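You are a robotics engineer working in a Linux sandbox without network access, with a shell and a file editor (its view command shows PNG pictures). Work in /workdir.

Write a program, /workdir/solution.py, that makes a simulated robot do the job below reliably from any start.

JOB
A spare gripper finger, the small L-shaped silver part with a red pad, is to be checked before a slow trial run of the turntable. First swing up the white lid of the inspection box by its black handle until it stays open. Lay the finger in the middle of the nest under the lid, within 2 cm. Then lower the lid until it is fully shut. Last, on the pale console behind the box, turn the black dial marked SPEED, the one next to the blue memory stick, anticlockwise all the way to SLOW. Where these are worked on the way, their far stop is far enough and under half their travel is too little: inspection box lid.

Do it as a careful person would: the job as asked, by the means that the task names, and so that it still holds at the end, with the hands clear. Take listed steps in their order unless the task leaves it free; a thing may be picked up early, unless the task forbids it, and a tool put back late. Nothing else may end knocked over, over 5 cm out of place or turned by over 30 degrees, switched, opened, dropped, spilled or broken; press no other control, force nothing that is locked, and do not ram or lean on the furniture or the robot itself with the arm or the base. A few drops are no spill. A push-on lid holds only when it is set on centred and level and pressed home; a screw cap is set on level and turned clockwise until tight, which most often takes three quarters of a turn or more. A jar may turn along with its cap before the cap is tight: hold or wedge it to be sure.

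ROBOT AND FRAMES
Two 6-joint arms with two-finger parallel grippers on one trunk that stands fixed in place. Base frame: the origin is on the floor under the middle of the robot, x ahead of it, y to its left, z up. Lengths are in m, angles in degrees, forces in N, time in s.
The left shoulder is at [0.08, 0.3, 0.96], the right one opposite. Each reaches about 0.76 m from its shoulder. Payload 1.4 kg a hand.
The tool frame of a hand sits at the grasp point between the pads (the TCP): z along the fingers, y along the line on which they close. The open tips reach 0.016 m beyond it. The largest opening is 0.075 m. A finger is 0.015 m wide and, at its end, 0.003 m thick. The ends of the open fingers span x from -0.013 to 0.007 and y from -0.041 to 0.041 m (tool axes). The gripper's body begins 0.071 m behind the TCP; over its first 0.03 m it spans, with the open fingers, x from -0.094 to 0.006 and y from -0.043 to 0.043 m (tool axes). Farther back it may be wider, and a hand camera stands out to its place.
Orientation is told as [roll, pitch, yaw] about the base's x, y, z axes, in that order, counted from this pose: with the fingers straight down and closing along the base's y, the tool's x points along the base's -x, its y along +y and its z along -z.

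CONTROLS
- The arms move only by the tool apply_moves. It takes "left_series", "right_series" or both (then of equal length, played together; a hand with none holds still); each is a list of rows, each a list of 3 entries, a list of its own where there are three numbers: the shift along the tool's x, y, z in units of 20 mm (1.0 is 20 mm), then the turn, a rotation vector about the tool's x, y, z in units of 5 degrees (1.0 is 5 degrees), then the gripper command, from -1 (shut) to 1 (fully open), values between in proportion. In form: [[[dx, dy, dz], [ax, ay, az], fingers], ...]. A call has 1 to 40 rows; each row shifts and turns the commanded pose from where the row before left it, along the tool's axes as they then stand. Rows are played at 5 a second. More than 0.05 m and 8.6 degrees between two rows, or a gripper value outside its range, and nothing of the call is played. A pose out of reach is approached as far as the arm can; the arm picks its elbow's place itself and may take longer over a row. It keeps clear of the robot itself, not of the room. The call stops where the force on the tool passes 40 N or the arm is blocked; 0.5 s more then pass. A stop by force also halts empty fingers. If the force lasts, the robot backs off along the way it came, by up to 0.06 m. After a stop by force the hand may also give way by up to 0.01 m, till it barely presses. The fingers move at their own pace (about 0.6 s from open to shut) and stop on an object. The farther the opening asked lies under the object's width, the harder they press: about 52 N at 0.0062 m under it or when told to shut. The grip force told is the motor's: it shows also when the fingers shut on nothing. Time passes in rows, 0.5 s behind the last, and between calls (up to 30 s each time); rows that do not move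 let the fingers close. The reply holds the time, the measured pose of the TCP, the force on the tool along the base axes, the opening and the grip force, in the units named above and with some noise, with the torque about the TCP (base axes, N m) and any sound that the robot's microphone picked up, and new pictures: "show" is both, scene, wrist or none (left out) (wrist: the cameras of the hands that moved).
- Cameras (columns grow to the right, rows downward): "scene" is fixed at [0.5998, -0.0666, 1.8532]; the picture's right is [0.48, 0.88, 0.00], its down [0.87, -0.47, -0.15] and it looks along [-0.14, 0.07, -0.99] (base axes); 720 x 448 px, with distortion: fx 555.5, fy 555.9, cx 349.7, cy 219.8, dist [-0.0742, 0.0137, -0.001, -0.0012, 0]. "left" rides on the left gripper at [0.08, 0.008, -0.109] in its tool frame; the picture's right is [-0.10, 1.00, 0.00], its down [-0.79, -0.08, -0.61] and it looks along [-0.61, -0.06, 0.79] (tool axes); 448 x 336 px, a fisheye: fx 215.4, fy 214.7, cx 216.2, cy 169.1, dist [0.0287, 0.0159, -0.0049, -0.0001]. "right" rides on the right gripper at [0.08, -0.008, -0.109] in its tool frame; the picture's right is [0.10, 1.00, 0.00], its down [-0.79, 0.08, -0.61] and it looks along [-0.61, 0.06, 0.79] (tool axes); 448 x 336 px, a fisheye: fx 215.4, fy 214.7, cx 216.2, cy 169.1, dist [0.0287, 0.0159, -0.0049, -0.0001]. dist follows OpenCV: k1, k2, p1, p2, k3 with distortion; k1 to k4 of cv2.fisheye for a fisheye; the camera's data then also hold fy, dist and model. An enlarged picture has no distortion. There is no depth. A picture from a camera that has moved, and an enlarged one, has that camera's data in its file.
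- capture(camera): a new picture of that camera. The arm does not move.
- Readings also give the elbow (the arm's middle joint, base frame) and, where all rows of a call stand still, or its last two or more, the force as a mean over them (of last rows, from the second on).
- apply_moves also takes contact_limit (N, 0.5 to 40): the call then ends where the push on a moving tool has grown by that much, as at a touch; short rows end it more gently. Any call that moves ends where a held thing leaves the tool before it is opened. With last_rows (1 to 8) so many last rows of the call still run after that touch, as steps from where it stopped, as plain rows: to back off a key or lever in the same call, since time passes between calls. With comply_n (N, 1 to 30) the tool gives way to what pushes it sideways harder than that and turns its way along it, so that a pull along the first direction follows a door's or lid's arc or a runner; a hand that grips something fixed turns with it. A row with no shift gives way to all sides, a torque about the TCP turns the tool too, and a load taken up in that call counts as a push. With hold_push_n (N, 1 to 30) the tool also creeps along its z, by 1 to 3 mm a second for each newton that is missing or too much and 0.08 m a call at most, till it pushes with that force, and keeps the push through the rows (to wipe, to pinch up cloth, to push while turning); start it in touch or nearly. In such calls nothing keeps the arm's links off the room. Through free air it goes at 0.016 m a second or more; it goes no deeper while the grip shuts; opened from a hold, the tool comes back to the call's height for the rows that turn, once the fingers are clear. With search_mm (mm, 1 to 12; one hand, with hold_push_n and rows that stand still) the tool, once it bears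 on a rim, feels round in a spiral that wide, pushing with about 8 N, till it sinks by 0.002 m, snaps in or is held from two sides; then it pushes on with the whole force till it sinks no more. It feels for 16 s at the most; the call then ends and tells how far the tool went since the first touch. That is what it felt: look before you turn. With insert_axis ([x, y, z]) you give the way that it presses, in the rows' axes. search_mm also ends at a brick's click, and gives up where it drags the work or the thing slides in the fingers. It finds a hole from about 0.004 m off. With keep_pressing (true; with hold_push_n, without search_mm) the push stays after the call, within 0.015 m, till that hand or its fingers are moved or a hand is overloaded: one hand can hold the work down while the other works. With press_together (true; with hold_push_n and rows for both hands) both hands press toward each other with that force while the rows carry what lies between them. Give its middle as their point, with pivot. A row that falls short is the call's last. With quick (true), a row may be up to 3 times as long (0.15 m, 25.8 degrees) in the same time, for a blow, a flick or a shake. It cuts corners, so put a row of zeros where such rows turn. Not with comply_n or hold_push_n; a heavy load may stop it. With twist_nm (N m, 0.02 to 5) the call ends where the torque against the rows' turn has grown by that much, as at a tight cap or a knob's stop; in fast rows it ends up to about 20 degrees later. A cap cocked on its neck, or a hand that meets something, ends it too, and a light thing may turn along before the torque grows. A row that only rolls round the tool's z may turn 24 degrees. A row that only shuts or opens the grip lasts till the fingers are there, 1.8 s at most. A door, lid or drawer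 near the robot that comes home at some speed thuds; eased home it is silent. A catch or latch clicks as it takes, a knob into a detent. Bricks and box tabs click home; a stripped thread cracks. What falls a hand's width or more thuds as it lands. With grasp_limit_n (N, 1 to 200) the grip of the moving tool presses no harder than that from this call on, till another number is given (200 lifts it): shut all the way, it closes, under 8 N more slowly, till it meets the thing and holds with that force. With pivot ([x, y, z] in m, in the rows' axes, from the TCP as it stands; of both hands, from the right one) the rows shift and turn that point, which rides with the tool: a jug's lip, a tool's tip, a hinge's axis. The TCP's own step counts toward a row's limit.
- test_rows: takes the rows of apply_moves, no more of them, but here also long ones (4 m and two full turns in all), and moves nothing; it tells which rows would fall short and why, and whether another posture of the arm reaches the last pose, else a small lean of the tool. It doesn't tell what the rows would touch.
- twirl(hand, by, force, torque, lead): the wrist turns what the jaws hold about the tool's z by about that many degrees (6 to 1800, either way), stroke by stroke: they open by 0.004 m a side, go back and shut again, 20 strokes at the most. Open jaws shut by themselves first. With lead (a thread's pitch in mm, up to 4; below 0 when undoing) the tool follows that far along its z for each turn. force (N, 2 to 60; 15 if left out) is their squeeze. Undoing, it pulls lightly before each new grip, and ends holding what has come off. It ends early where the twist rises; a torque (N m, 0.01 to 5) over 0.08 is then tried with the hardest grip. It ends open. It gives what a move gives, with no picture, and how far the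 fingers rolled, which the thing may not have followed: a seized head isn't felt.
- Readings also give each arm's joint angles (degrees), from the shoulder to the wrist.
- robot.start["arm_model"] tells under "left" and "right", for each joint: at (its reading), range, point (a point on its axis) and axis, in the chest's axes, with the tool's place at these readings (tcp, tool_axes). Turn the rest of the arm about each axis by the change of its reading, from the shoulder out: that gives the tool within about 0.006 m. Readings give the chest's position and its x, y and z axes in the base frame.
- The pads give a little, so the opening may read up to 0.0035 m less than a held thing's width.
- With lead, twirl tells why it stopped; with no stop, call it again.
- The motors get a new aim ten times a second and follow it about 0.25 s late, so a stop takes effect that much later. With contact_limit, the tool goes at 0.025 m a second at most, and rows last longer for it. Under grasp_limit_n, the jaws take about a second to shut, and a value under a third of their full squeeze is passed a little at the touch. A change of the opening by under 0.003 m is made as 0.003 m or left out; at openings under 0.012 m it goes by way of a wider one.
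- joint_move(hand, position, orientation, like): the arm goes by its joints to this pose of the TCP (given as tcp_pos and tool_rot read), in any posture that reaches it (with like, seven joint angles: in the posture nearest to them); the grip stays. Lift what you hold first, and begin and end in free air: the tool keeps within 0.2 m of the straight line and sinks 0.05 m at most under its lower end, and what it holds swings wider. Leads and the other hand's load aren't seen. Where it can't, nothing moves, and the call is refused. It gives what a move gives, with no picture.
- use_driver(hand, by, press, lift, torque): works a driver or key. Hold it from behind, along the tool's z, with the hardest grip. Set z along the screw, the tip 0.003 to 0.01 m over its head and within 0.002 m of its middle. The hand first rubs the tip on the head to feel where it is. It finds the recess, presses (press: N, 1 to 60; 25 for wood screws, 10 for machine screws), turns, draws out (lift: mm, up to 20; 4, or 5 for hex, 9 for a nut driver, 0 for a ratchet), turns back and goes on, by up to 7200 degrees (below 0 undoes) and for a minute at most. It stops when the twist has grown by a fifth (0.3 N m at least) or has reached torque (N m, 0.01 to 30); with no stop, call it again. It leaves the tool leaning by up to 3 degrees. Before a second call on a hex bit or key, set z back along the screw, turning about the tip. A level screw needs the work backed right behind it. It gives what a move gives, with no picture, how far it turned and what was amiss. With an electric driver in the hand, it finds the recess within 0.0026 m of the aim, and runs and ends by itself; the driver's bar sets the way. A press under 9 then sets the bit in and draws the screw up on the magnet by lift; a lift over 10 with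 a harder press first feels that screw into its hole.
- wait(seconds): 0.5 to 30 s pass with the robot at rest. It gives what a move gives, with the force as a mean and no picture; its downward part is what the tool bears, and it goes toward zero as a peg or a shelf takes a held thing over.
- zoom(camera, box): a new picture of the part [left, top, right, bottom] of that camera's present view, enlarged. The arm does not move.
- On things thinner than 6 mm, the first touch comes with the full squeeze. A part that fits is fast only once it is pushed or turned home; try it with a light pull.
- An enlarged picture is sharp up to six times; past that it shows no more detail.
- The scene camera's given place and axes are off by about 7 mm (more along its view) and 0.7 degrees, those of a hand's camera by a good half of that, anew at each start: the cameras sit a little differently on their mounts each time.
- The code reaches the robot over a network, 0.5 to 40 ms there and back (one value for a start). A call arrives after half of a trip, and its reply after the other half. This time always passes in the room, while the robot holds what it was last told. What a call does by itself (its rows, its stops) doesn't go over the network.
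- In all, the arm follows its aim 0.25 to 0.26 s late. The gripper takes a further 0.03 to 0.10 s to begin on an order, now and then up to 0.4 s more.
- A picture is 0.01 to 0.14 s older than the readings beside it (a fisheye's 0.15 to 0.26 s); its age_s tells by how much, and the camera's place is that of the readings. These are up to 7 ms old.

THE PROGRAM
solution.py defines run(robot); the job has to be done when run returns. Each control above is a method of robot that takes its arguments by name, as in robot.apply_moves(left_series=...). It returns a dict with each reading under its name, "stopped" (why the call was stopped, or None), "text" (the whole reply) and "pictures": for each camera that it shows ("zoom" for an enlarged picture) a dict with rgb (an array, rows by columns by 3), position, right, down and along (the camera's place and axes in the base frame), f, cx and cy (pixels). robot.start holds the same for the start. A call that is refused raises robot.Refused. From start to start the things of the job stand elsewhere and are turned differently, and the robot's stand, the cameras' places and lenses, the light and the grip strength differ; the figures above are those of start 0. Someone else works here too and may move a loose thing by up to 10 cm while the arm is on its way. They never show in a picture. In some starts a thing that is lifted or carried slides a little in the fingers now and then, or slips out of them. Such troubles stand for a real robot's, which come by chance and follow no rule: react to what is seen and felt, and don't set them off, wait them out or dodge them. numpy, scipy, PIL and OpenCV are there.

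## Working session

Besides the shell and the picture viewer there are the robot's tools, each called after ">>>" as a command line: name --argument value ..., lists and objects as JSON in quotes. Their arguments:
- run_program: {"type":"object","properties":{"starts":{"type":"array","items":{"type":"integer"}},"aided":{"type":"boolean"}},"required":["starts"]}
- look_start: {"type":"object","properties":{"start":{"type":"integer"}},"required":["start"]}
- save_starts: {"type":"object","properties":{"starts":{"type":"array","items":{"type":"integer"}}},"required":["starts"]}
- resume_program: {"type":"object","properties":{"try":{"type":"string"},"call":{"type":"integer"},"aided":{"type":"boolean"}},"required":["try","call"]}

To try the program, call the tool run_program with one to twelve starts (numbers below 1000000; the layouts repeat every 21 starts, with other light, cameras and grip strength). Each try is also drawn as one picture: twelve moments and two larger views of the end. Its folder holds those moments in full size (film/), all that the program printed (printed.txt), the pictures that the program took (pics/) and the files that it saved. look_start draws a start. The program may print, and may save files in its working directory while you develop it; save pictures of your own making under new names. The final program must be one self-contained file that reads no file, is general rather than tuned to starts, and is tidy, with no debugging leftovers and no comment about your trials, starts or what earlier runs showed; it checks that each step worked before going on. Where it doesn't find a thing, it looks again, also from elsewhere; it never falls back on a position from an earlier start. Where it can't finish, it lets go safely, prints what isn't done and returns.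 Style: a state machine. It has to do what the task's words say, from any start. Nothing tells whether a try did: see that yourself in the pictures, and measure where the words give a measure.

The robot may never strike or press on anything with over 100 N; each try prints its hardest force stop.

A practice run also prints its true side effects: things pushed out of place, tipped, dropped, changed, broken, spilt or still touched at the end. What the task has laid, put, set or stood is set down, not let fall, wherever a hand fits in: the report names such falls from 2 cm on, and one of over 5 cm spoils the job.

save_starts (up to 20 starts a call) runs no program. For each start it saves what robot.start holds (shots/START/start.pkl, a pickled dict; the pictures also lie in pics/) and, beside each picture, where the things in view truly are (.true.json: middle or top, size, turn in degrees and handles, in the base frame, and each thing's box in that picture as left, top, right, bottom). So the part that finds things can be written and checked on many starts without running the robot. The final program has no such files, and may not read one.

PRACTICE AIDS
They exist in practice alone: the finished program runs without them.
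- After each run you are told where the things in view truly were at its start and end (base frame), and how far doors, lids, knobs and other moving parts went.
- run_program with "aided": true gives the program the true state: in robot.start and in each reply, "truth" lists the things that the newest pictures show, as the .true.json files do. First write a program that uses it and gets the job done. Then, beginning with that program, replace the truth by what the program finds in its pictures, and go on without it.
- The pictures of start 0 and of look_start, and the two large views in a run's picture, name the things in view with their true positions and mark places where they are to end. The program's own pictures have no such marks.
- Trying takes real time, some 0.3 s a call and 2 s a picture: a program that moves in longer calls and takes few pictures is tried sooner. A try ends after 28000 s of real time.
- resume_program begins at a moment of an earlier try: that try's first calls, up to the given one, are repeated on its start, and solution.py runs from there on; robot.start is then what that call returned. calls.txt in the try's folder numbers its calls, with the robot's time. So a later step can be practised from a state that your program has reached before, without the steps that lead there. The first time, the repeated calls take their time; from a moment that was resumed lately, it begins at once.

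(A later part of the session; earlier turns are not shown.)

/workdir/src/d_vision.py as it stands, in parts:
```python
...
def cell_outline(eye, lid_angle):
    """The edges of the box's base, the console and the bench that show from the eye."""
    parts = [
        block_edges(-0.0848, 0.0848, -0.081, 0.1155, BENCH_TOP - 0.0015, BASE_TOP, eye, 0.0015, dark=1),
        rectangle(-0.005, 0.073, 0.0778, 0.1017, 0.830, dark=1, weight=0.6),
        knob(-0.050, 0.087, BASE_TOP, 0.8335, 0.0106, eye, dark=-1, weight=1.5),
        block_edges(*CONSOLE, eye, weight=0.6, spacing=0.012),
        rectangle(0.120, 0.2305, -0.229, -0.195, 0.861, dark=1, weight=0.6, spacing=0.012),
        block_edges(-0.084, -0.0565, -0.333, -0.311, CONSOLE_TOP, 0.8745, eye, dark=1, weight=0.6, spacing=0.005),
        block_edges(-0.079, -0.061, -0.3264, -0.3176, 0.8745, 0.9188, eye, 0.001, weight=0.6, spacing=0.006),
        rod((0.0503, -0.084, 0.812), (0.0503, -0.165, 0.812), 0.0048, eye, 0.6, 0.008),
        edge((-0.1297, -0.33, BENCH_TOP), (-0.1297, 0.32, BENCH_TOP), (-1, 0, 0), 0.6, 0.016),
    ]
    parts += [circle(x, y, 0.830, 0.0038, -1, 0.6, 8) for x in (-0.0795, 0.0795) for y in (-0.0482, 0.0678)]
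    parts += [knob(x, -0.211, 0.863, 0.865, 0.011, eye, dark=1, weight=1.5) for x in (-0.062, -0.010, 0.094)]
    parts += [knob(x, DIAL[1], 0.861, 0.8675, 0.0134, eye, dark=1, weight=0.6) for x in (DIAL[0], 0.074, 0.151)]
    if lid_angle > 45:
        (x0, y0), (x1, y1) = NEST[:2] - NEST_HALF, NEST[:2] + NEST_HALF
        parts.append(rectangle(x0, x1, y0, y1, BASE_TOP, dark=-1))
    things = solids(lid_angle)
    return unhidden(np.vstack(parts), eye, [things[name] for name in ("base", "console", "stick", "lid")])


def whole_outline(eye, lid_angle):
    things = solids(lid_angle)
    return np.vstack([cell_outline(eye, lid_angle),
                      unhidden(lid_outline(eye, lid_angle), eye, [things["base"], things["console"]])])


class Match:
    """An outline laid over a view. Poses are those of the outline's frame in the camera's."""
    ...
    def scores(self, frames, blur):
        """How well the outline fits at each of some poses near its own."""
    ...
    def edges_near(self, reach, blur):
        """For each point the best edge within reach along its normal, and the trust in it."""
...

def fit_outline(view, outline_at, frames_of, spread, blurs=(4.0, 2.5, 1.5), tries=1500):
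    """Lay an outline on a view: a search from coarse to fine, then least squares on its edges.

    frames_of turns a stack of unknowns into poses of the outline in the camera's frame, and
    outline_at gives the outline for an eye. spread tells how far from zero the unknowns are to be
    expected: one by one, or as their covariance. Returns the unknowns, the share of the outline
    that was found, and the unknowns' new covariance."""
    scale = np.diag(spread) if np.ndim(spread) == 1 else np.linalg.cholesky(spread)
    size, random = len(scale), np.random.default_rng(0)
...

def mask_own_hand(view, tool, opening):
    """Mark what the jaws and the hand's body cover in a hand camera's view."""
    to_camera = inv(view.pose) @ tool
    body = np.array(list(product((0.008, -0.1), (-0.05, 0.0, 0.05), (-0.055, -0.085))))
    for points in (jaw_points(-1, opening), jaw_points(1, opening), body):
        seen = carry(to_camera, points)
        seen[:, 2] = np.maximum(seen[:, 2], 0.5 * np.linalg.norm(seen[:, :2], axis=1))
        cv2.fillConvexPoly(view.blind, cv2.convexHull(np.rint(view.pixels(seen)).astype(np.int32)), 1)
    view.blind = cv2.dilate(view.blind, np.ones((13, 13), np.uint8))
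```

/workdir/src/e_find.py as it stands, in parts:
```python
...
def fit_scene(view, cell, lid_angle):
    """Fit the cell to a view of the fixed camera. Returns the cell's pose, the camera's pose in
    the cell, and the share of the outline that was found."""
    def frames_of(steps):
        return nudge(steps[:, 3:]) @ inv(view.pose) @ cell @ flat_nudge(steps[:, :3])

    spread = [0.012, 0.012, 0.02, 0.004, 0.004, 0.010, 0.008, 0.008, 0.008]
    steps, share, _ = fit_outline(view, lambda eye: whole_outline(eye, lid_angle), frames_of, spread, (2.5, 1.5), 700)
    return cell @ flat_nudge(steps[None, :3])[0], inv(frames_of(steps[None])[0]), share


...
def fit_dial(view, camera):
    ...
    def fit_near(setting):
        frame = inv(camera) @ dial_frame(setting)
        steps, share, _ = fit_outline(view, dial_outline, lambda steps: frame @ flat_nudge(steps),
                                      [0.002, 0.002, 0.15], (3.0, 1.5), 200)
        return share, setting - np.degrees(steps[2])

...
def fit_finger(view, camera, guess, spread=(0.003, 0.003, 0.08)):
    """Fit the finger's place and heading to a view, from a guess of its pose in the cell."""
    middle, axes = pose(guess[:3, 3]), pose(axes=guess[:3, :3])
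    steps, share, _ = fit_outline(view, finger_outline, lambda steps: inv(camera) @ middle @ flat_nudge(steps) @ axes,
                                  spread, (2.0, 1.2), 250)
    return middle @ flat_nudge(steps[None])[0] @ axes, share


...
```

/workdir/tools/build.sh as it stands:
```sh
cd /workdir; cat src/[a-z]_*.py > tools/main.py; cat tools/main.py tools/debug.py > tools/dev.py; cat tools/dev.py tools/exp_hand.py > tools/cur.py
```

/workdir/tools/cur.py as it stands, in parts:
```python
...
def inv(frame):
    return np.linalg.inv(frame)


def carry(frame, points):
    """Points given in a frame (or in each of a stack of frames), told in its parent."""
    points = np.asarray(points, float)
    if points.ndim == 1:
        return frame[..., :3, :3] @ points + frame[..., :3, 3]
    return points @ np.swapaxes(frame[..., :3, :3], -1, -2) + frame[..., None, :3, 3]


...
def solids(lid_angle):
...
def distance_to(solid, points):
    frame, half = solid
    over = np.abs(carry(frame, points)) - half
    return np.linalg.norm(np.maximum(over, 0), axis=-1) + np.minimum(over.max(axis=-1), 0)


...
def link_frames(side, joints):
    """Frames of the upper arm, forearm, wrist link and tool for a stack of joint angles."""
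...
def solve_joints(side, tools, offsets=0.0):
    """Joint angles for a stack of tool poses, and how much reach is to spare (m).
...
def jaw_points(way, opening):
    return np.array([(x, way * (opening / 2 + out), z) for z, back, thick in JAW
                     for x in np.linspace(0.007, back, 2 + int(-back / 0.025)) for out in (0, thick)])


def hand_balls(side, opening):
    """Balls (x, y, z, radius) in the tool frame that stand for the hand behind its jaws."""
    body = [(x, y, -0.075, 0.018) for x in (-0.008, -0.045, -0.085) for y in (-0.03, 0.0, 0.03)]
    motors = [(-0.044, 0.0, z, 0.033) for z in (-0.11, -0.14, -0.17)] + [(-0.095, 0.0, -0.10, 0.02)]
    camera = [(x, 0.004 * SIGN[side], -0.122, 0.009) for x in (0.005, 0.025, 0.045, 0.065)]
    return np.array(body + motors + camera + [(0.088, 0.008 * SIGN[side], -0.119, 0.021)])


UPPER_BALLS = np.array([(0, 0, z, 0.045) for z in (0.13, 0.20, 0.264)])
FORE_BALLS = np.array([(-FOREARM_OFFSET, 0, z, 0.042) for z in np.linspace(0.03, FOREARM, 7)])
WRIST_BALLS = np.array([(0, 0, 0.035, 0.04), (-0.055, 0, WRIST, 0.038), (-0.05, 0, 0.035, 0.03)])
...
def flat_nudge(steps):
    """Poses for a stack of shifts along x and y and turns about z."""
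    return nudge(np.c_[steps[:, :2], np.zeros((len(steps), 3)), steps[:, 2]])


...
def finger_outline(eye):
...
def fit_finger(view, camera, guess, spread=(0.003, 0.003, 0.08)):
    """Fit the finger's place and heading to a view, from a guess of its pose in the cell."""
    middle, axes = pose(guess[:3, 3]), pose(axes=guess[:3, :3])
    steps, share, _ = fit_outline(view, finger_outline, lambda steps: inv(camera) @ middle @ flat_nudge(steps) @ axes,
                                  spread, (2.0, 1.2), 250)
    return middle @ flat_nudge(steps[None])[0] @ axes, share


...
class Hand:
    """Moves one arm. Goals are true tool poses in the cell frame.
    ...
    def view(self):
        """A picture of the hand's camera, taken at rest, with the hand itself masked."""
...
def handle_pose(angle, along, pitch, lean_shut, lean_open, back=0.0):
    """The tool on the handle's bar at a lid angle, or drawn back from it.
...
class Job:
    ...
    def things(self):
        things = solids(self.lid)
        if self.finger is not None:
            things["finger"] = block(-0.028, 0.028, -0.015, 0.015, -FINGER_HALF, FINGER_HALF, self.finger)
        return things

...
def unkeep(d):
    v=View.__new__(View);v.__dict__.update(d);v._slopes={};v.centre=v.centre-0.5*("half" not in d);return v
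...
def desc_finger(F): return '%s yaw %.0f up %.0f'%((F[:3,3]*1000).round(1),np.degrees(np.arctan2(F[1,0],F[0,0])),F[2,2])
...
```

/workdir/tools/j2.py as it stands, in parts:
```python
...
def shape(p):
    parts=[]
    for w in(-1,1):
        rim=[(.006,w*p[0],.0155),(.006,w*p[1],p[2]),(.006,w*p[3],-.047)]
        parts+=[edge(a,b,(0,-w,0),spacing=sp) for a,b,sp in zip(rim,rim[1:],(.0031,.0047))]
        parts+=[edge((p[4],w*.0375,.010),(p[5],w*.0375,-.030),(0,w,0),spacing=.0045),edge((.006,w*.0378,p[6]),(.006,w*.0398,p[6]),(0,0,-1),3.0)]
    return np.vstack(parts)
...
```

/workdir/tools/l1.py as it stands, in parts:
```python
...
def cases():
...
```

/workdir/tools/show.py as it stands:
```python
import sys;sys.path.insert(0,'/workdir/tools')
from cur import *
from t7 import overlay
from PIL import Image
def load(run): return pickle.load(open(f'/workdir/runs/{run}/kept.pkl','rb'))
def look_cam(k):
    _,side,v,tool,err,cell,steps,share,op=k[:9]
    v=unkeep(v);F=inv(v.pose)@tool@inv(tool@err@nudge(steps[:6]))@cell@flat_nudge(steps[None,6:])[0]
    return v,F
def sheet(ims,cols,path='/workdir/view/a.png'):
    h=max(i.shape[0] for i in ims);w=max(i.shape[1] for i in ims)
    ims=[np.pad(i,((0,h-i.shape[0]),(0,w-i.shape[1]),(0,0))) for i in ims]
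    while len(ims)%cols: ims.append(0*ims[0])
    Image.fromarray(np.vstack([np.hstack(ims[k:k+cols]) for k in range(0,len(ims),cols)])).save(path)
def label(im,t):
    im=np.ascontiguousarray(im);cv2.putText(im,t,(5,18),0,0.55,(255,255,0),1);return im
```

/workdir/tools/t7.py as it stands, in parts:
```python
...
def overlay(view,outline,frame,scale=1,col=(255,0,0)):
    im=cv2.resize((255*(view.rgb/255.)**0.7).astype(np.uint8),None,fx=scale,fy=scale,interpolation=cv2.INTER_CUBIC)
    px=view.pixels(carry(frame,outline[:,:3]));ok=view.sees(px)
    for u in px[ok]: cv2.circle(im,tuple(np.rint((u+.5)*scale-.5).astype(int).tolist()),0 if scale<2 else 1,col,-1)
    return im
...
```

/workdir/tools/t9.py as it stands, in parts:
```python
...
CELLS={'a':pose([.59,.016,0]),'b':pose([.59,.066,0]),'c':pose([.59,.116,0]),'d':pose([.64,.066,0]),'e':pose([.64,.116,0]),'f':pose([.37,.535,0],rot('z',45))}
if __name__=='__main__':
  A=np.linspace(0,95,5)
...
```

```bash
cd /workdir && python - <<'E'
p='src/d_vision.py';s=open(p).read()
a=s.index('def fit_outline');b=s.index('def mask_own_hand')
s=s[:a]+'''def fit_outline(view, outline_at, frames_of, spread, coarsest=4.0, tries=1500):
    """Lay an outline on a view: a search from coarse to fine, then least squares on its edges.

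    frames_of turns a stack of unknowns into poses of the outline in the camera's frame, and
    outline_at gives the outline for an eye. spread tells how far from zero the unknowns are to be
    expected: one by one, or as their covariance. Returns the unknowns, the share of the outline
    that was found, and the unknowns' new covariance."""
    scale = np.diag(spread) if np.ndim(spread) == 1 else np.linalg.cholesky(spread)
    size, random = len(scale), np.random.default_rng(0)

    def frames_at(guesses):
        return frames_of(np.atleast_2d(guesses) @ scale.T)

    def outline_for(guess):
        return outline_at(inv(frames_at(guess)[0])[:3, 3])

    def misses(match, guess, targets):
        """How far the points lie off their targets, and how that changes with the unknowns."""
        pixels = view.pixels(carry(frames_at(guess + 1e-3 * np.eye(size + 1, size, -1)), match.places))
        across = ((pixels - targets) * match.normals).sum(axis=-1)
        return across[0], (across[1:] - across[0]).T * 1e3

    def refine(guess):
        for reach in (4.0, 3.0, 3.0, 2.0, 2.0):
            match = Match(view, outline, frames_at(guess)[0])
            if len(match.places) < 12:
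                return guess, 0.0, np.eye(size)
            targets, trust = match.edges_near(reach, 0.8)
            for _ in range(3):
                miss, slope = misses(match, guess, targets)
                weights = match.weights * trust / (1 + (miss / (0.35 * reach)) ** 2) ** 2
                normal = slope.T @ (weights[:, None] * slope) + np.eye(size)
                guess = guess - np.linalg.solve(normal, slope.T @ (weights * miss) + guess)
        return guess, weights.sum() / match.weights.sum(), np.linalg.inv(normal)

    pool = np.zeros((1, size))
    for blur, stride in ((coarsest, 99.0), (coarsest, coarsest), (2.5, 2.0), (1.5, 1.3), (1.5, 0.9), (0.8, 0.6)):
        match = Match(view, outline_for(pool[0]), frames_at(pool[0])[0])
        _, slope = misses(match, pool[0], match.pixels)
        strides = np.linalg.cholesky(np.linalg.inv(slope.T @ slope / (max(len(slope), 1) * stride**2) + 0.7 * np.eye(size)))
        pool = np.vstack([pool, pool[random.integers(len(pool), size=tries)] + random.standard_normal((tries, size)) @ strides.T])
        pool = pool[np.argsort(0.002 * (pool**2).sum(axis=1) - match.scores(frames_at(pool), blur))[:20]]
    outline = outline_for(pool[0])
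    guess, share, doubt = max(map(refine, [*pool[:10:3], np.zeros(size)]), key=lambda fit: fit[1])
    return scale @ guess, share, scale @ doubt @ scale.T


'''+s[b:]
open(p,'w').write(s)
p='src/e_find.py';s=open(p).read()
s=s.replace("(2.5, 1.5), 700","2.5, 700").replace("(3.0, 1.5), 200","2.5, 200").replace("(2.0, 1.2), 250","2.5, 250")
open(p,'w').write(s)
E
sh tools/build.sh; cd tools && export OMP_NUM_THREADS=1 OPENBLAS_NUM_THREADS=1 && time timeout 560 python l1.py 2000
```

```text
b1 down -0.44 0.49  0.4 | 0.49  0.3 | 0.48  0.5 | 0.49  0.4 1.7s
b2 down -0.33 0.44  0.6 | 0.45  0.6 | 0.45  0.6 | 0.44  0.6 1.5s
b3 down -0.18 0.27  3.3 | 0.26  4.1 | 0.37  0.5 | 0.38  0.5 1.8s
b4 down -0.08 0.33  0.8 | 0.32  0.8 | 0.32  0.8 | 0.30  0.6 1.8s
b5 down -0.75 0.54  1.1 | 0.53  1.0 | 0.53  1.4 | 0.54  1.1 1.0s
b6 down -0.07 0.38  1.4 | 0.40  0.4 | 0.39  1.2 | 0.41  0.5 1.3s
b7 down -0.21 0.38  0.7 | 0.39  1.2 | 0.39  1.8 | 0.37  1.8 1.2s
b8 down -0.73 0.44  1.2 | 0.44  1.5 | 0.41  1.6 | 0.44  0.9 1.2s
b9 down -0.16 0.55  0.2 | 0.55  0.3 | 0.55  0.1 | 0.55  0.1 1.1s
b10 down -0.21 0.38  0.7 | 0.38  0.5 | 0.38  0.7 | 0.39  0.7 1.5s
b12 down -0.74 0.41  1.2 | 0.41  1.0 | 0.42  3.1 | 0.48  4.1 1.0s
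b13 down -0.18 0.44  0.3 | 0.43  0.2 | 0.43  0.6 | 0.44  0.2 2.2s
b14 down -0.05 0.43  0.3 | 0.43  0.4 | 0.43  0.5 | 0.43  0.7 1.4s
b15 down -0.63 0.46  0.8 | 0.47  0.9 | 0.46  1.0 | 0.47  0.6 1.5s
b16 down -0.41 0.53  0.5 | 0.53  0.5 | 0.53  0.8 | 0.52  0.8 1.1s
b17 down -0.62 0.51  0.4 | 0.51  0.8 | 0.50  0.3 | 0.51  0.3 1.1s
k24 down -0.57 0.38  0.3 | 0.38  0.2 | 0.37  0.8 | 0.38  0.5 1.6s
k26 down -0.19 0.36  0.1 | 0.36  1.6 | 0.37  0.6 | 0.37  0.2 1.4s
k28 down -0.35 0.35  1.3 | 0.34  1.6 | 0.35  1.5 | 0.34  0.7 1.6s
k30 down -0.35 0.37  0.4 | 0.37  0.4 | 0.37  0.5 | 0.37  0.5 2.1s
k32 down -0.29 0.35  2.2 | 0.35  2.5 | 0.36  0.1 | 0.36  1.0 1.4s
k34 down -0.31 0.56 10.1 | 0.53 10.8 | 0.32 30.6 | 0.39 26.1 0.5s
k36 down -0.63 0.37  0.6 | 0.37  1.1 | 0.38  0.3 | 0.37  0.1 1.5s
k38 down -0.45 0.38  0.5 | 0.38  0.7 | 0.38  2.1 | 0.36  0.8 1.7s
k40 down -0.38 0.46  0.9 | 0.46  0.3 | 0.46  1.0 | 0.45  1.9 2.2s
k42 down -0.17 0.47  0.6 | 0.48  0.5 | 0.49  1.0 | 0.48  0.6 1.5s
k44 down -0.15 0.47  0.3 | 0.47  0.2 | 0.46  0.4 | 0.47  0.2 1.8s
k46 down -0.20 0.50  0.3 | 0.49  1.0 | 0.50  0.2 | 0.49  0.2 1.7s
real	2m46.125s
user	2m45.284s
sys	0m0.776s
```

```bash
cd /workdir && cat > tools/l2.py <<'E'
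from l1 import *
rnd=np.random.default_rng(1);ims=[]
for name,side,v,tool,F,lid,cell in cases():
    ft=inv(v.pose)@tool;true=inv(F)@ft;q=solve_joints(side,cell@true)[0][0]
    for rep in range(4):
        e=1.3*np.sqrt(np.diag(Hand.FIRST_DOUBT))*rnd.standard_normal(9)
        if (name,rep) not in(('b12',0),('b12',3),('k32',1),('k32',2)): continue
        fo=lambda s:ft@inv(link_frames(side,q+e[:6]+s[:,:6])[3])@cell@flat_nudge(e[6:]+s[:,6:])
        s,share,C=fit_outline(v,lambda eye:whole_outline(eye,lid),fo,Hand.FIRST_DOUBT,tries=2000)
        G=fo(s[None])[0];P=(inv(fo(np.random.multivariate_normal(s,C,200)))@ft)[:,:3,3]
        print(name,rep,share,(inv(G)@ft-true)[:3,3]*1e3,P.std(0)*1e3)
        ims.append(overlay(v,whole_outline(inv(G)[:3,3],lid),G,3)[:600,200:1150])
sheet(ims,2)
E
cd tools && export OMP_NUM_THREADS=1 OPENBLAS_NUM_THREADS=1 && time timeout 560 python l2.py
```

```text
b12 0 0.414996954247554 [-0.8  0.1 -0.9] [0.6 0.3 0.4]
b12 3 0.47556911007511316 [ 2.7 -1.  -2.9] [0.5 0.3 0.3]
k32 1 0.3533370639887839 [ 1.  -1.8 -1.4] [0.5 0.3 0.4]
k32 2 0.3618263925517283 [-0.  -0.1 -0. ] [0.6 0.4 0.4]
real	0m8.447s
user	0m7.907s
sys	0m0.534s
```

View /workdir/view/a.png

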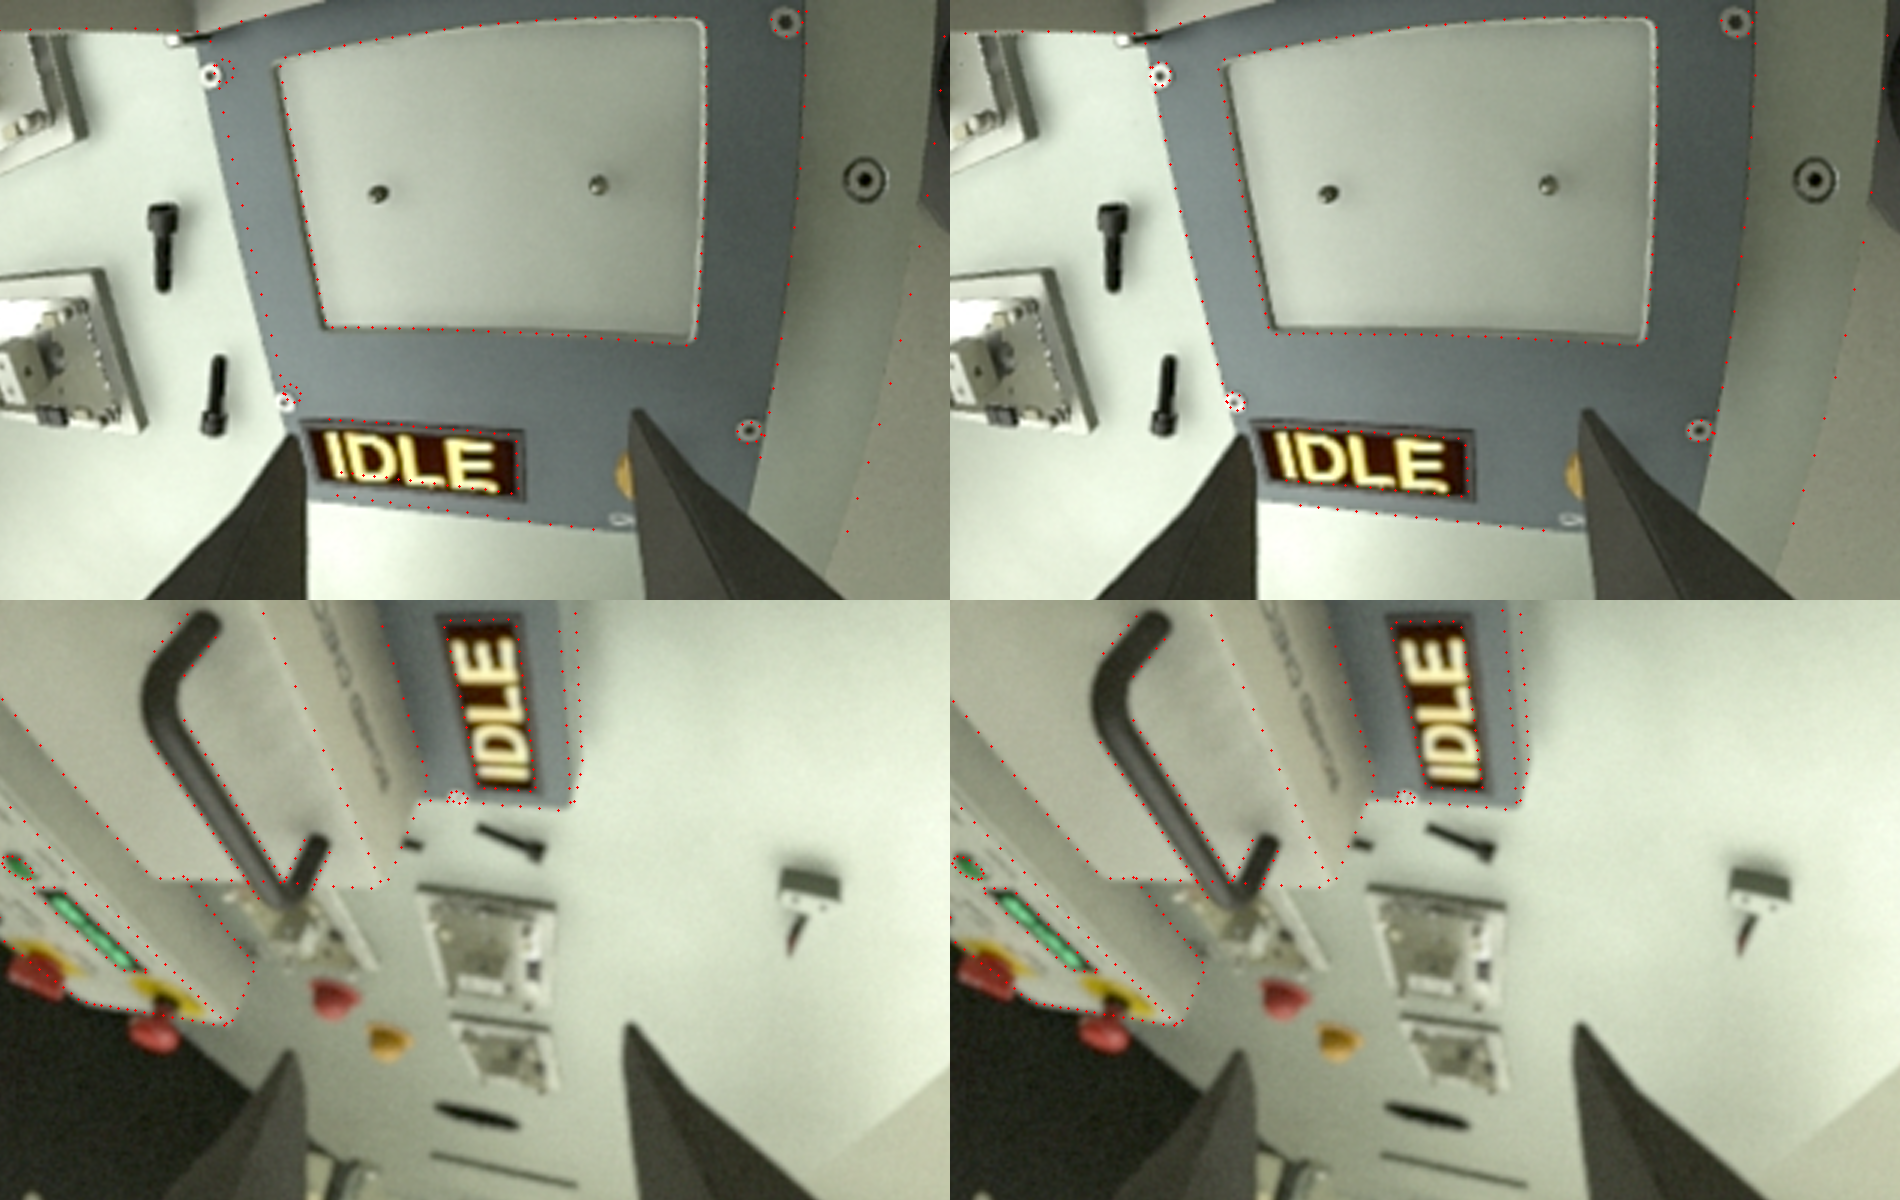

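```bash
cd /workdir && sed -i 's/parts.append(rectangle(x0, x1, y0, y1, BASE_TOP, dark=-1))/parts.append(rectangle(x0, x1, y0, y1, BASE_TOP, dark=-1, weight=0.4))/' src/d_vision.py && sh tools/build.sh && cat > tools/f1.py <<'E'
from show import *
np.set_printoptions(suppress=True,linewidth=200,precision=1)
ims=[]
for run in ['012_start4']+['013_start%d'%s for s in(105,112,115,119,122)]:
    n=0
    for k in load(run):
        if k[0] in('close','tile') and k[3] is not None:
            v=unkeep(k[1]);f,sh=fit_finger(v,k[2],k[3],(.004,.004,.08));F=inv(k[2])@f
            print(run,k[0],'old %.2f new %.2f'%(k[4],sh),desc_finger(f))
            if n<3:
                c=v.pixels(F[:3,3]);im=overlay(v,finger_outline(inv(F)[:3,3]),F,2);x,y=np.clip(2*c-190,0,np.array(im.shape[1::-1])-380).astype(int)
                ims.append(label(im[y:y+380,x:x+380],'%s %.2f'%(run[9:],sh)));n+=1
sheet(ims,5)
E
cd tools && export OMP_NUM_THREADS=1 OPENBLAS_NUM_THREADS=1 && time timeout 560 python f1.py
```

```text
012_start4 tile old 0.46 new 0.47 [  0.7 249.9 808. ] yaw 0 up 1
012_start4 close old 0.39 new 0.39 [  3.1 252.7 808. ] yaw 1 up 1
012_start4 close old 0.45 new 0.47 [  3.8 252.8 808. ] yaw 1 up 1
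012_start4 tile old 0.43 new 0.41 [  2.6   1.3 832. ] yaw -70 up 1
013_start105 tile old 0.52 new 0.52 [106.4 250.  808. ] yaw 0 up 1
013_start105 close old 0.32 new 0.33 [114.6 254.8 808. ] yaw 2 up 1
013_start105 tile old 0.52 new 0.52 [106.3 250.  808. ] yaw 0 up 1
013_start105 close old 0.31 new 0.31 [114.3 254.7 808. ] yaw 1 up 1
013_start105 tile old 0.52 new 0.52 [106.3 250.  808. ] yaw 0 up 1
013_start105 close old 0.31 new 0.31 [114.6 254.5 808. ] yaw 2 up 1
013_start105 tile old 0.52 new 0.52 [106.3 250.  808. ] yaw 0 up 1
013_start105 close old 0.30 new 0.32 [115.5 255.6 808. ] yaw 2 up 1
013_start105 tile old 0.53 new 0.53 [106.3 250.  808. ] yaw 0 up 1
013_start105 close old 0.27 new 0.29 [116.7 256.7 808. ] yaw 2 up 1
013_start115 tile old 0.45 new 0.47 [ 57.1 179.6 808. ] yaw 0 up 1
013_start115 close old 0.29 new 0.28 [ 59.7 182.5 808. ] yaw 1 up 1
013_start115 tile old 0.43 new 0.45 [ 57.1 179.7 808. ] yaw 0 up 1
013_start115 close old 0.35 new 0.34 [ 58.2 180.3 808. ] yaw -0 up 1
013_start115 close old 0.42 new 0.42 [ 59.6 180.2 808. ] yaw 1 up 1
013_start115 tile old 0.43 new 0.42 [  6.9  -4.1 832. ] yaw -61 up 1
013_start119 tile old 0.47 new 0.46 [144.4 175.6 808. ] yaw 0 up 1
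013_start119 close old 0.51 new 0.50 [146.2 172.9 808. ] yaw -0 up 1
013_start119 close old 0.42 new 0.42 [147.2 173.2 808. ] yaw -0 up 1
013_start119 tile old 0.46 new 0.46 [ -1.   -4.9 832. ] yaw -70 up 1
013_start122 tile old 0.48 new 0.48 [120.1 143.5 808. ] yaw 0 up 1
013_start122 close old 0.34 new 0.35 [120.8 146.3 808. ] yaw 0 up 1
013_start122 close old 0.42 new 0.40 [122.1 146.8 808. ] yaw 1 up 1
013_start122 tile old 0.44 new 0.45 [ -1.4  -5.  832. ] yaw -95 up 1
real	0m10.995s
user	0m9.900s
sys	0m1.104s
```

View /workdir/view/a.png

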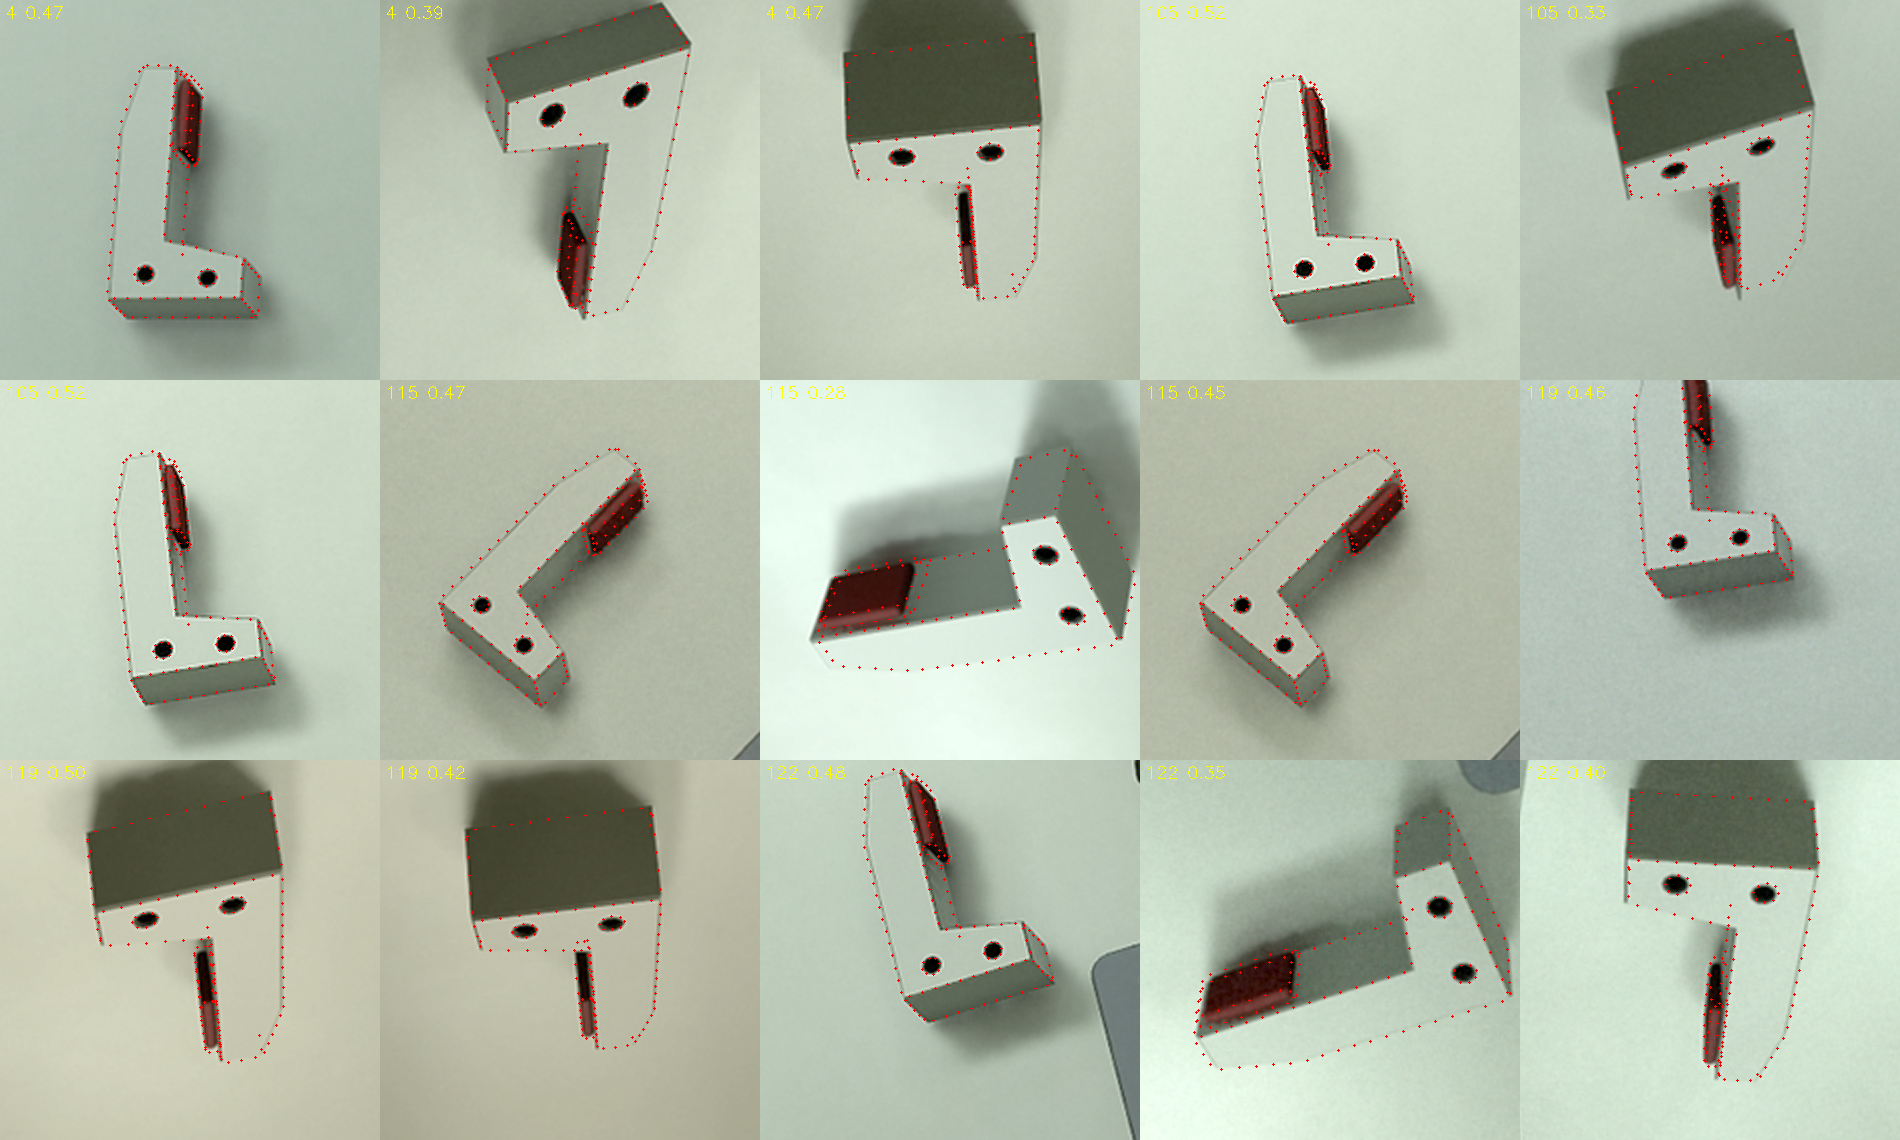

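```bash
cd /workdir && grep -h "swung\|turned" runs/013_start1{05,19,22}/log.txt; grep -h "plan right\|OPEN_LID" runs/013_start119/log.txt; cat runs/013_start119/printed.txt; sed -n 1,40p runs/013_start107/calls.txt | cut -c1-160; ls runs/013_start107/film runs/013_start107/pics | head -50
```

```text
   swung t 48.7 at [  -7.8 -158.3  937.6] hd 3 pitch 33 aim-tool [ -2.  -6. -18.] F [-2.1, 0.5, 5.0] T [-0.08, 0.33, -0.17] open 0.0101 gf 17.2 []
   swung t 39.7 at [ -17.1 -154.7  941. ] hd 3 pitch 42 aim-tool [  8. -10. -19.] F [-14.2, 11.0, 5.7] T [-0.06, 0.39, -0.48] open 0.0101 gf 23.7 []
   swung t 95.6 at [ -10.1 -157.6  934. ] hd 1 pitch 43 aim-tool [  1.  -6. -13.] F [-7.8, 10.4, 1.9] T [-0.23, 0.11, -0.37] open 0.0099 gf 32.2 []
   swung t 238.8 at [1.00e-01 3.03e+01 9.24e+02] hd -3 pitch 53 aim-tool [-10.  13. -20.] F [10.5, -6.1, -1.7] T [0.0, 0.03, 0.13] open 0.0099 gf 32.0 []
   swung t 279.2 at [ -7.9  37.6 919.8] hd -1 pitch 54 aim-tool [ -1.   6. -16.] F [-4.2, -0.4, 4.2] T [0.13, 0.16, 0.27] open 0.0099 gf 16.9 []
   turned t 331.1 at [ -15.1 -317.8  890.2] hd -36 pitch 30 aim-tool [3. 1. 5.] F [4.4, 2.3, 2.1] T [0.16, -0.15, -0.41] open 0.0101 gf 17.1 ['heard: click']
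   swung t 40.5 at [ -11.1 -159.1  929.5] hd -0 pitch 22 aim-tool [ 6. -2. -7.] F [-7.2, -0.2, -1.7] T [0.14, -0.01, 0.02] open 0.0097 gf 17.0 []
   swung t 142.6 at [ -6.5  40.8 919. ] hd -1 pitch 26 aim-tool [ -3.  -1. -13.] F [0.5, -0.2, 5.9] T [0.03, 0.23, 0.0] open 0.01 gf 27.7 ['heard: thud']
   turned t 183.0 at [ -13.3 -320.5  889.4] hd -37 pitch 25 aim-tool [ 0.  1. -5.] F [-6.3, 0.7, 0.2] T [-0.2, -0.11, -0.43] open 0.01 gf 16.0 ['heard: click']
OPEN_LID 0.0 0.0
OPEN_LID 49.0 5.9
OPEN_LID 67.2 5.9
  plan right 1.9785091478967507 [41.62199842 25.         30.         15.          0.        ]
Could not swing the lid open: the left camera does not make out the box and the console
Could not swing the lid open: the left camera does not make out the box and the console
Could not shut the lid: the left camera does not make out the box and the console
Could not shut the lid: something is in the left hand's way
Could not shut the lid: the left camera does not make out the box and the console
1 8.2 s apply_moves
2 14.6 s apply_moves
3 15.6 s wait
4 15.6 s capture
5 24.3 s apply_moves
6 25.3 s wait
7 25.3 s capture
8 28.7 s apply_moves
9 30.1 s apply_moves
10 31.0 s apply_moves
11 31.9 s apply_moves
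12 32.9 s apply_moves
13 35.6 s apply_moves
14 44.2 s apply_moves
15 45.9 s apply_moves
16 46.6 s apply_moves
17 47.8 s apply_moves
18 49.7 s apply_moves
19 50.7 s wait
20 50.7 s capture
21 54.0 s apply_moves
22 58.6 s apply_moves
23 59.6 s wait
24 59.6 s capture
25 68.6 s apply_moves
26 69.6 s wait
27 69.6 s capture
28 73.9 s apply_moves
29 78.0 s apply_moves
30 79.0 s wait
31 79.0 s capture
32 90.2 s apply_moves
33 91.2 s wait
34 91.2 s capture
35 95.6 s apply_moves
36 101.3 s apply_moves
37 102.3 s wait
38 102.3 s capture
39 111.8 s apply_moves
40 112.8 s wait
runs/013_start107/film:
00_0s.png
01_15s.png
02_24s.png
03_36s.png
04_50s.png
05_59s.png
06_74s.png
07_79s.png
08_96s.png
09_112s.png
10_120s.png
11_132s.png

runs/013_start107/pics:
000_left.json
000_left.png
000_right.json
000_right.png
000_scene.json
000_scene.png
006_right.json
006_right.png
010_right.json
010_right.png
027_right.json
027_right.png
032_right.json
032_right.png
036_right.json
036_right.png
042_right.json
042_right.png
046_right.json
046_right.png
052_right.json
052_right.png
056_right.json
056_right.png
061_right.json
061_right.png
```

```bash
cd /workdir && python -c "
from PIL import Image
import numpy as np
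ims=[Image.open('runs/013_start107/film/'+n).convert('RGB') for n in ('03_36s.png','04_50s.png','07_79s.png')]
print(ims[0].size)
Image.fromarray(np.hstack([np.array(i) for i in ims])).save('view/a.png')"
```

```text
(640, 400)
```

View /workdir/view/a.png

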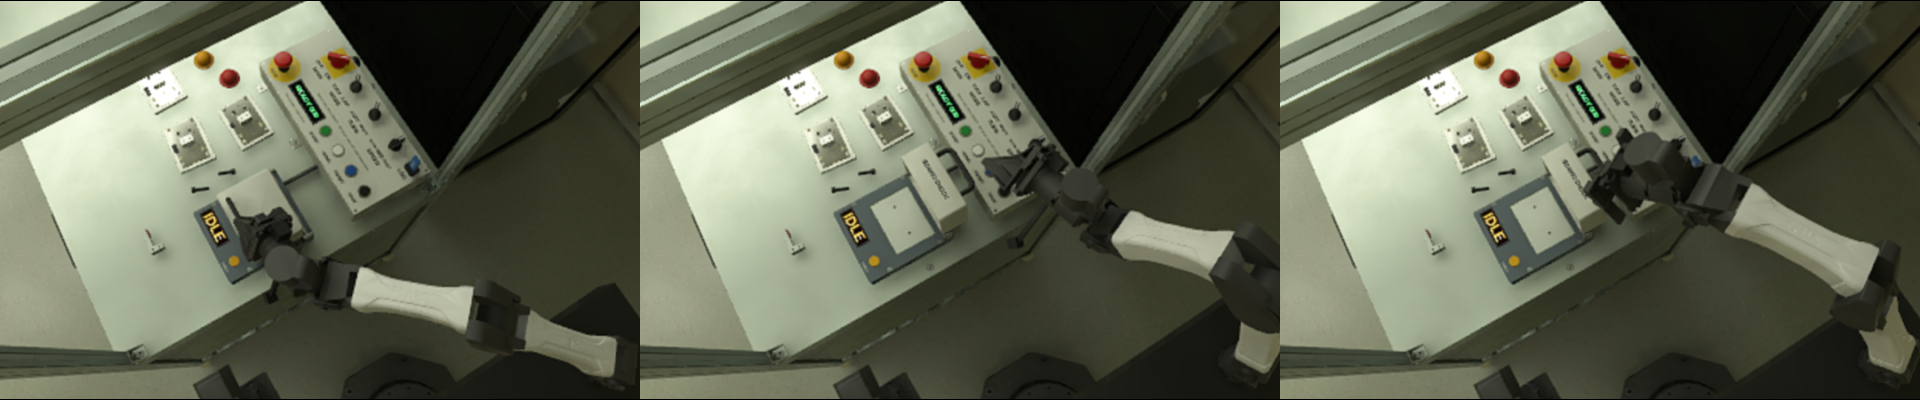

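```bash
cd /workdir && cat > tools/c1.py <<'E'
from show import *
from t9 import CELLS
def report(side,cell,T,things,opening):
    q,sp=solve_joints(side,cell@T);jaws=np.vstack([jaw_points(w,opening) for w in(-1,1)])
    parts=(UPPER_BALLS,FORE_BALLS,WRIST_BALLS,np.vstack([hand_balls(side,opening),np.c_[jaws,np.zeros(len(jaws))]]));out=[]
    for nm,fr,B in zip('ufwh',link_frames(side,q),parts):
        P=carry(inv(cell)@fr[0],B[:,:3])
        for n,s in things.items():
            d=distance_to(s,P)-B[:,3];k=d.argmin();out.append((round(d[k]*1e3),n,nm,tuple((B[k]*1e3).round().astype(int).tolist())))
    print(q[0].round(),'spare %.0f'%(sp[0]*1e3),[o for o in sorted(out) if o[1]!='handle'][:4])
if __name__=='__main__':
  for a in(0,60,80,88,95):
    report('right',CELLS['e'],handle_pose(a,-.022,75,-30,-50),solids(a),.01)
  report('right',CELLS['b'],handle_pose(0,-.008,75,20,-50),solids(0),.038)
E
cd tools && python c1.py; cat t9.py | grep CELLS= ; python - <<'E'
import json
for s in (107,115,119): print(s,s%21)
E
cat ../runs/013_start119/log.txt | head -40
```

```text
[ 45.  67.  48.  -9. 127.  41.] spare 23 [(15, 'lid', 'h', (7, -9, 16, 0)), (53, 'bench', 'h', (88, -8, -119, 21)), (63, 'front rim', 'h', (88, -8, -119, 21)), (65, 'base', 'h', (88, -8, -119, 21))]
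[ 34.  41.  89. -28. 113.  48.] spare 108 [(16, 'lid', 'h', (7, 9, 16, 0)), (98, 'console', 'h', (-8, -30, -75, 18)), (100, 'near rim', 'h', (88, -8, -119, 21)), (103, 'base', 'h', (88, -8, -119, 21))]
[ 29.  38.  99. -37. 107.  51.] spare 137 [(15, 'lid', 'h', (7, 9, 16, 0)), (72, 'buttons', 'h', (-8, -30, -75, 18)), (72, 'console', 'h', (-8, -30, -75, 18)), (91, 'near rim', 'h', (88, -8, -119, 21))]
[ 27.  39. 102. -41. 105.  52.] spare 142 [(15, 'lid', 'h', (7, 24, -30, 0)), (58, 'buttons', 'h', (-8, -30, -75, 18)), (61, 'console', 'h', (-8, -30, -75, 18)), (85, 'bench', 'h', (88, -8, -119, 21))]
[ 25.  39. 105. -44. 103.  53.] spare 131 [(13, 'lid', 'h', (7, 32, -47, 0)), (46, 'buttons', 'h', (-8, -30, -75, 18)), (49, 'console', 'h', (-8, -30, -75, 18)), (67, 'stick', 'h', (-85, -30, -75, 18))]
[ 49.  64.  52.  -2. 142.  -2.] spare 28 [(11, 'lid', 'h', (7, 23, 16, 0)), (51, 'bench', 'h', (88, -8, -119, 21)), (53, 'near rim', 'h', (88, -8, -119, 21)), (55, 'base', 'h', (88, -8, -119, 21))]
CELLS={'a':pose([.59,.016,0]),'b':pose([.59,.066,0]),'c':pose([.59,.116,0]),'d':pose([.64,.066,0]),'e':pose([.64,.116,0]),'f':pose([.37,.535,0],rot('z',45))}
107 2
115 10
119 14
SURVEY 0.0 0.0
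  scene share 0.46
OPEN_LID 0.0 0.0
   look left [2.5 1.  3.6] [ 1.1  2.2 -4.4] [ -2.4 -10.8] share 0.38 mount 0.31
   lid 0.1 share 0.40
  plan left 2.745 [-8.0e-03  7.5e+01  3.0e+01 -4.0e+01]
   look left [ 4.6 -0.5  1. ] [-0.1  1.1  1.6] [0.1 1.2] share 0.30 mount 0.31
   handle t 29.4 at [ -9.6  33.1 921.7] hd -1 pitch 57 aim-tool [-1.  2.  1.] F [2.9, -0.1, -0.6] T [-0.09, -0.19, -0.15] open 0.0099 gf 22.4 []
   swung t 39.7 at [ -17.1 -154.7  941. ] hd 3 pitch 42 aim-tool [  8. -10. -19.] F [-14.2, 11.0, 5.7] T [-0.06, 0.39, -0.48] open 0.0101 gf 23.7 []
   look left [ 2.9 -7.3 10.1] [ 0.  -2.6  0.4] [-4.   0.9] share 0.23 mount 0.31
OPEN_LID 49.0 5.9
   look left [-4.3  0.7  0. ] [-0.9 -0.8 -1.3] [-1.7 -0.5] share 0.36 mount 0.31
   lid 94.8 share 0.32
  plan left 2.5887198073692064 [-8.e-03  7.e+01  3.e+01 -4.e+01]
   look left [ 8.3 -5.   3.9] [-2.1 -2.   0.3] [-0.3 -0.9] share 0.15 mount 0.31
OPEN_LID 67.2 5.9
   look left [0.1 0.2 0.5] [ 0.   0.1 -0.1] [-0.1 -0. ] share 0.38 mount 0.31
   lid 94.7 share 0.33
  plan left 2.5811983467063393 [-8.e-03  7.e+01  3.e+01 -4.e+01]
   look left [ 5.9 -7.   8.9] [ 1.5 -2.   1.8] [-2.8 -0.1] share 0.28 mount 0.31
   handle t 93.2 at [  -7.8 -155.5  934.9] hd 1 pitch 47 aim-tool [ 1. -1.  5.] F [1.8, -3.0, -0.4] T [-0.03, 0.07, 0.02] open 0.0099 gf 31.4 []
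   swung t 95.6 at [ -10.1 -157.6  934. ] hd 1 pitch 43 aim-tool [  1.  -6. -13.] F [-7.8, 10.4, 1.9] T [-0.23, 0.11, -0.37] open 0.0099 gf 32.2 []
   look left [-0.2 -0.4  1. ] [-0.4  0.   0.6] [-0.4  0.1] share 0.31 mount 0.31
   lid 94.9 share 0.34
FIND_FINGER 100.4 5.9
   tile [0.06 0.2  0.8 ] share 0.47 [144.7 175.8 808. ] yaw 0 up 1
TAKE_FINGER 110.4 5.9
   look left [-4.3  4.2 -8.3] [ 0.8  0.8 -2.6] [ 0.1 -2. ] share 0.39 mount 0.36
   close share 0.51 [145.9 172.8 808. ] yaw -0 up 1
  plan left 1.9520437327110538 (0.03, 0.052, 'hd -0 pitch 43', 'hd -70 pitch 43')
   look left [ 1.5 -2.3  0.2] [-0.2  0.4  0.6] [0.4 1. ] share 0.40 mount 0.36
   close share 0.42 [146.9 173.  808. ] yaw -0 up 1
   at finger t 132.2 at [117.9 173.4 819.1] hd -0 pitch 43 aim-tool [ -2.   2. -10.] F [-0.6, -0.9, 2.5] T [0.06, 0.06, 0.06] open 0.051 gf 0.0 []
   gripped t 135.2 at [118.  173.3 815.1] hd -1 pitch 43 aim-tool [-2.  2. -6.] F [2.2, -0.6, 2.4] T [0.0, 0.13, 0.01] open 0.0293 gf 27.2 []
LAY_FINGER 135.2 5.9
   lifted t 136.7 at [115.1 174.3 837.7] hd -1 pitch 42 aim-tool [ 2.  1. 10.] F [-1.7, -1.1, -3.2] T [-0.01, -0.07, 0.04] open 0.0293 gf 27.6 []
   carried t 140.9 at [ -7.9  23.9 859. ] hd -70 pitch 43 aim-tool [-1. -2. -5.] F [-5.9, 1.6, -0.3] T [0.06, -0.05, 0.07] open 0.0293 gf 27.6 []
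   look left [-2.5  2.1 -6.4] [-0.1 -2.1 -1.4] [-0.5 -1.4] share 0.37 mount 0.36
   down t 149.5 at [ -7.3  24.5 839.7] hd -70 pitch 43 aim-tool [ -5.   0. -12.] F [0.4, 0.9, 3.0] T [0.09, 0.11, 0.04] open 0.0293 gf 27.5 []
FIND_FINGER 152.6 5.9
```

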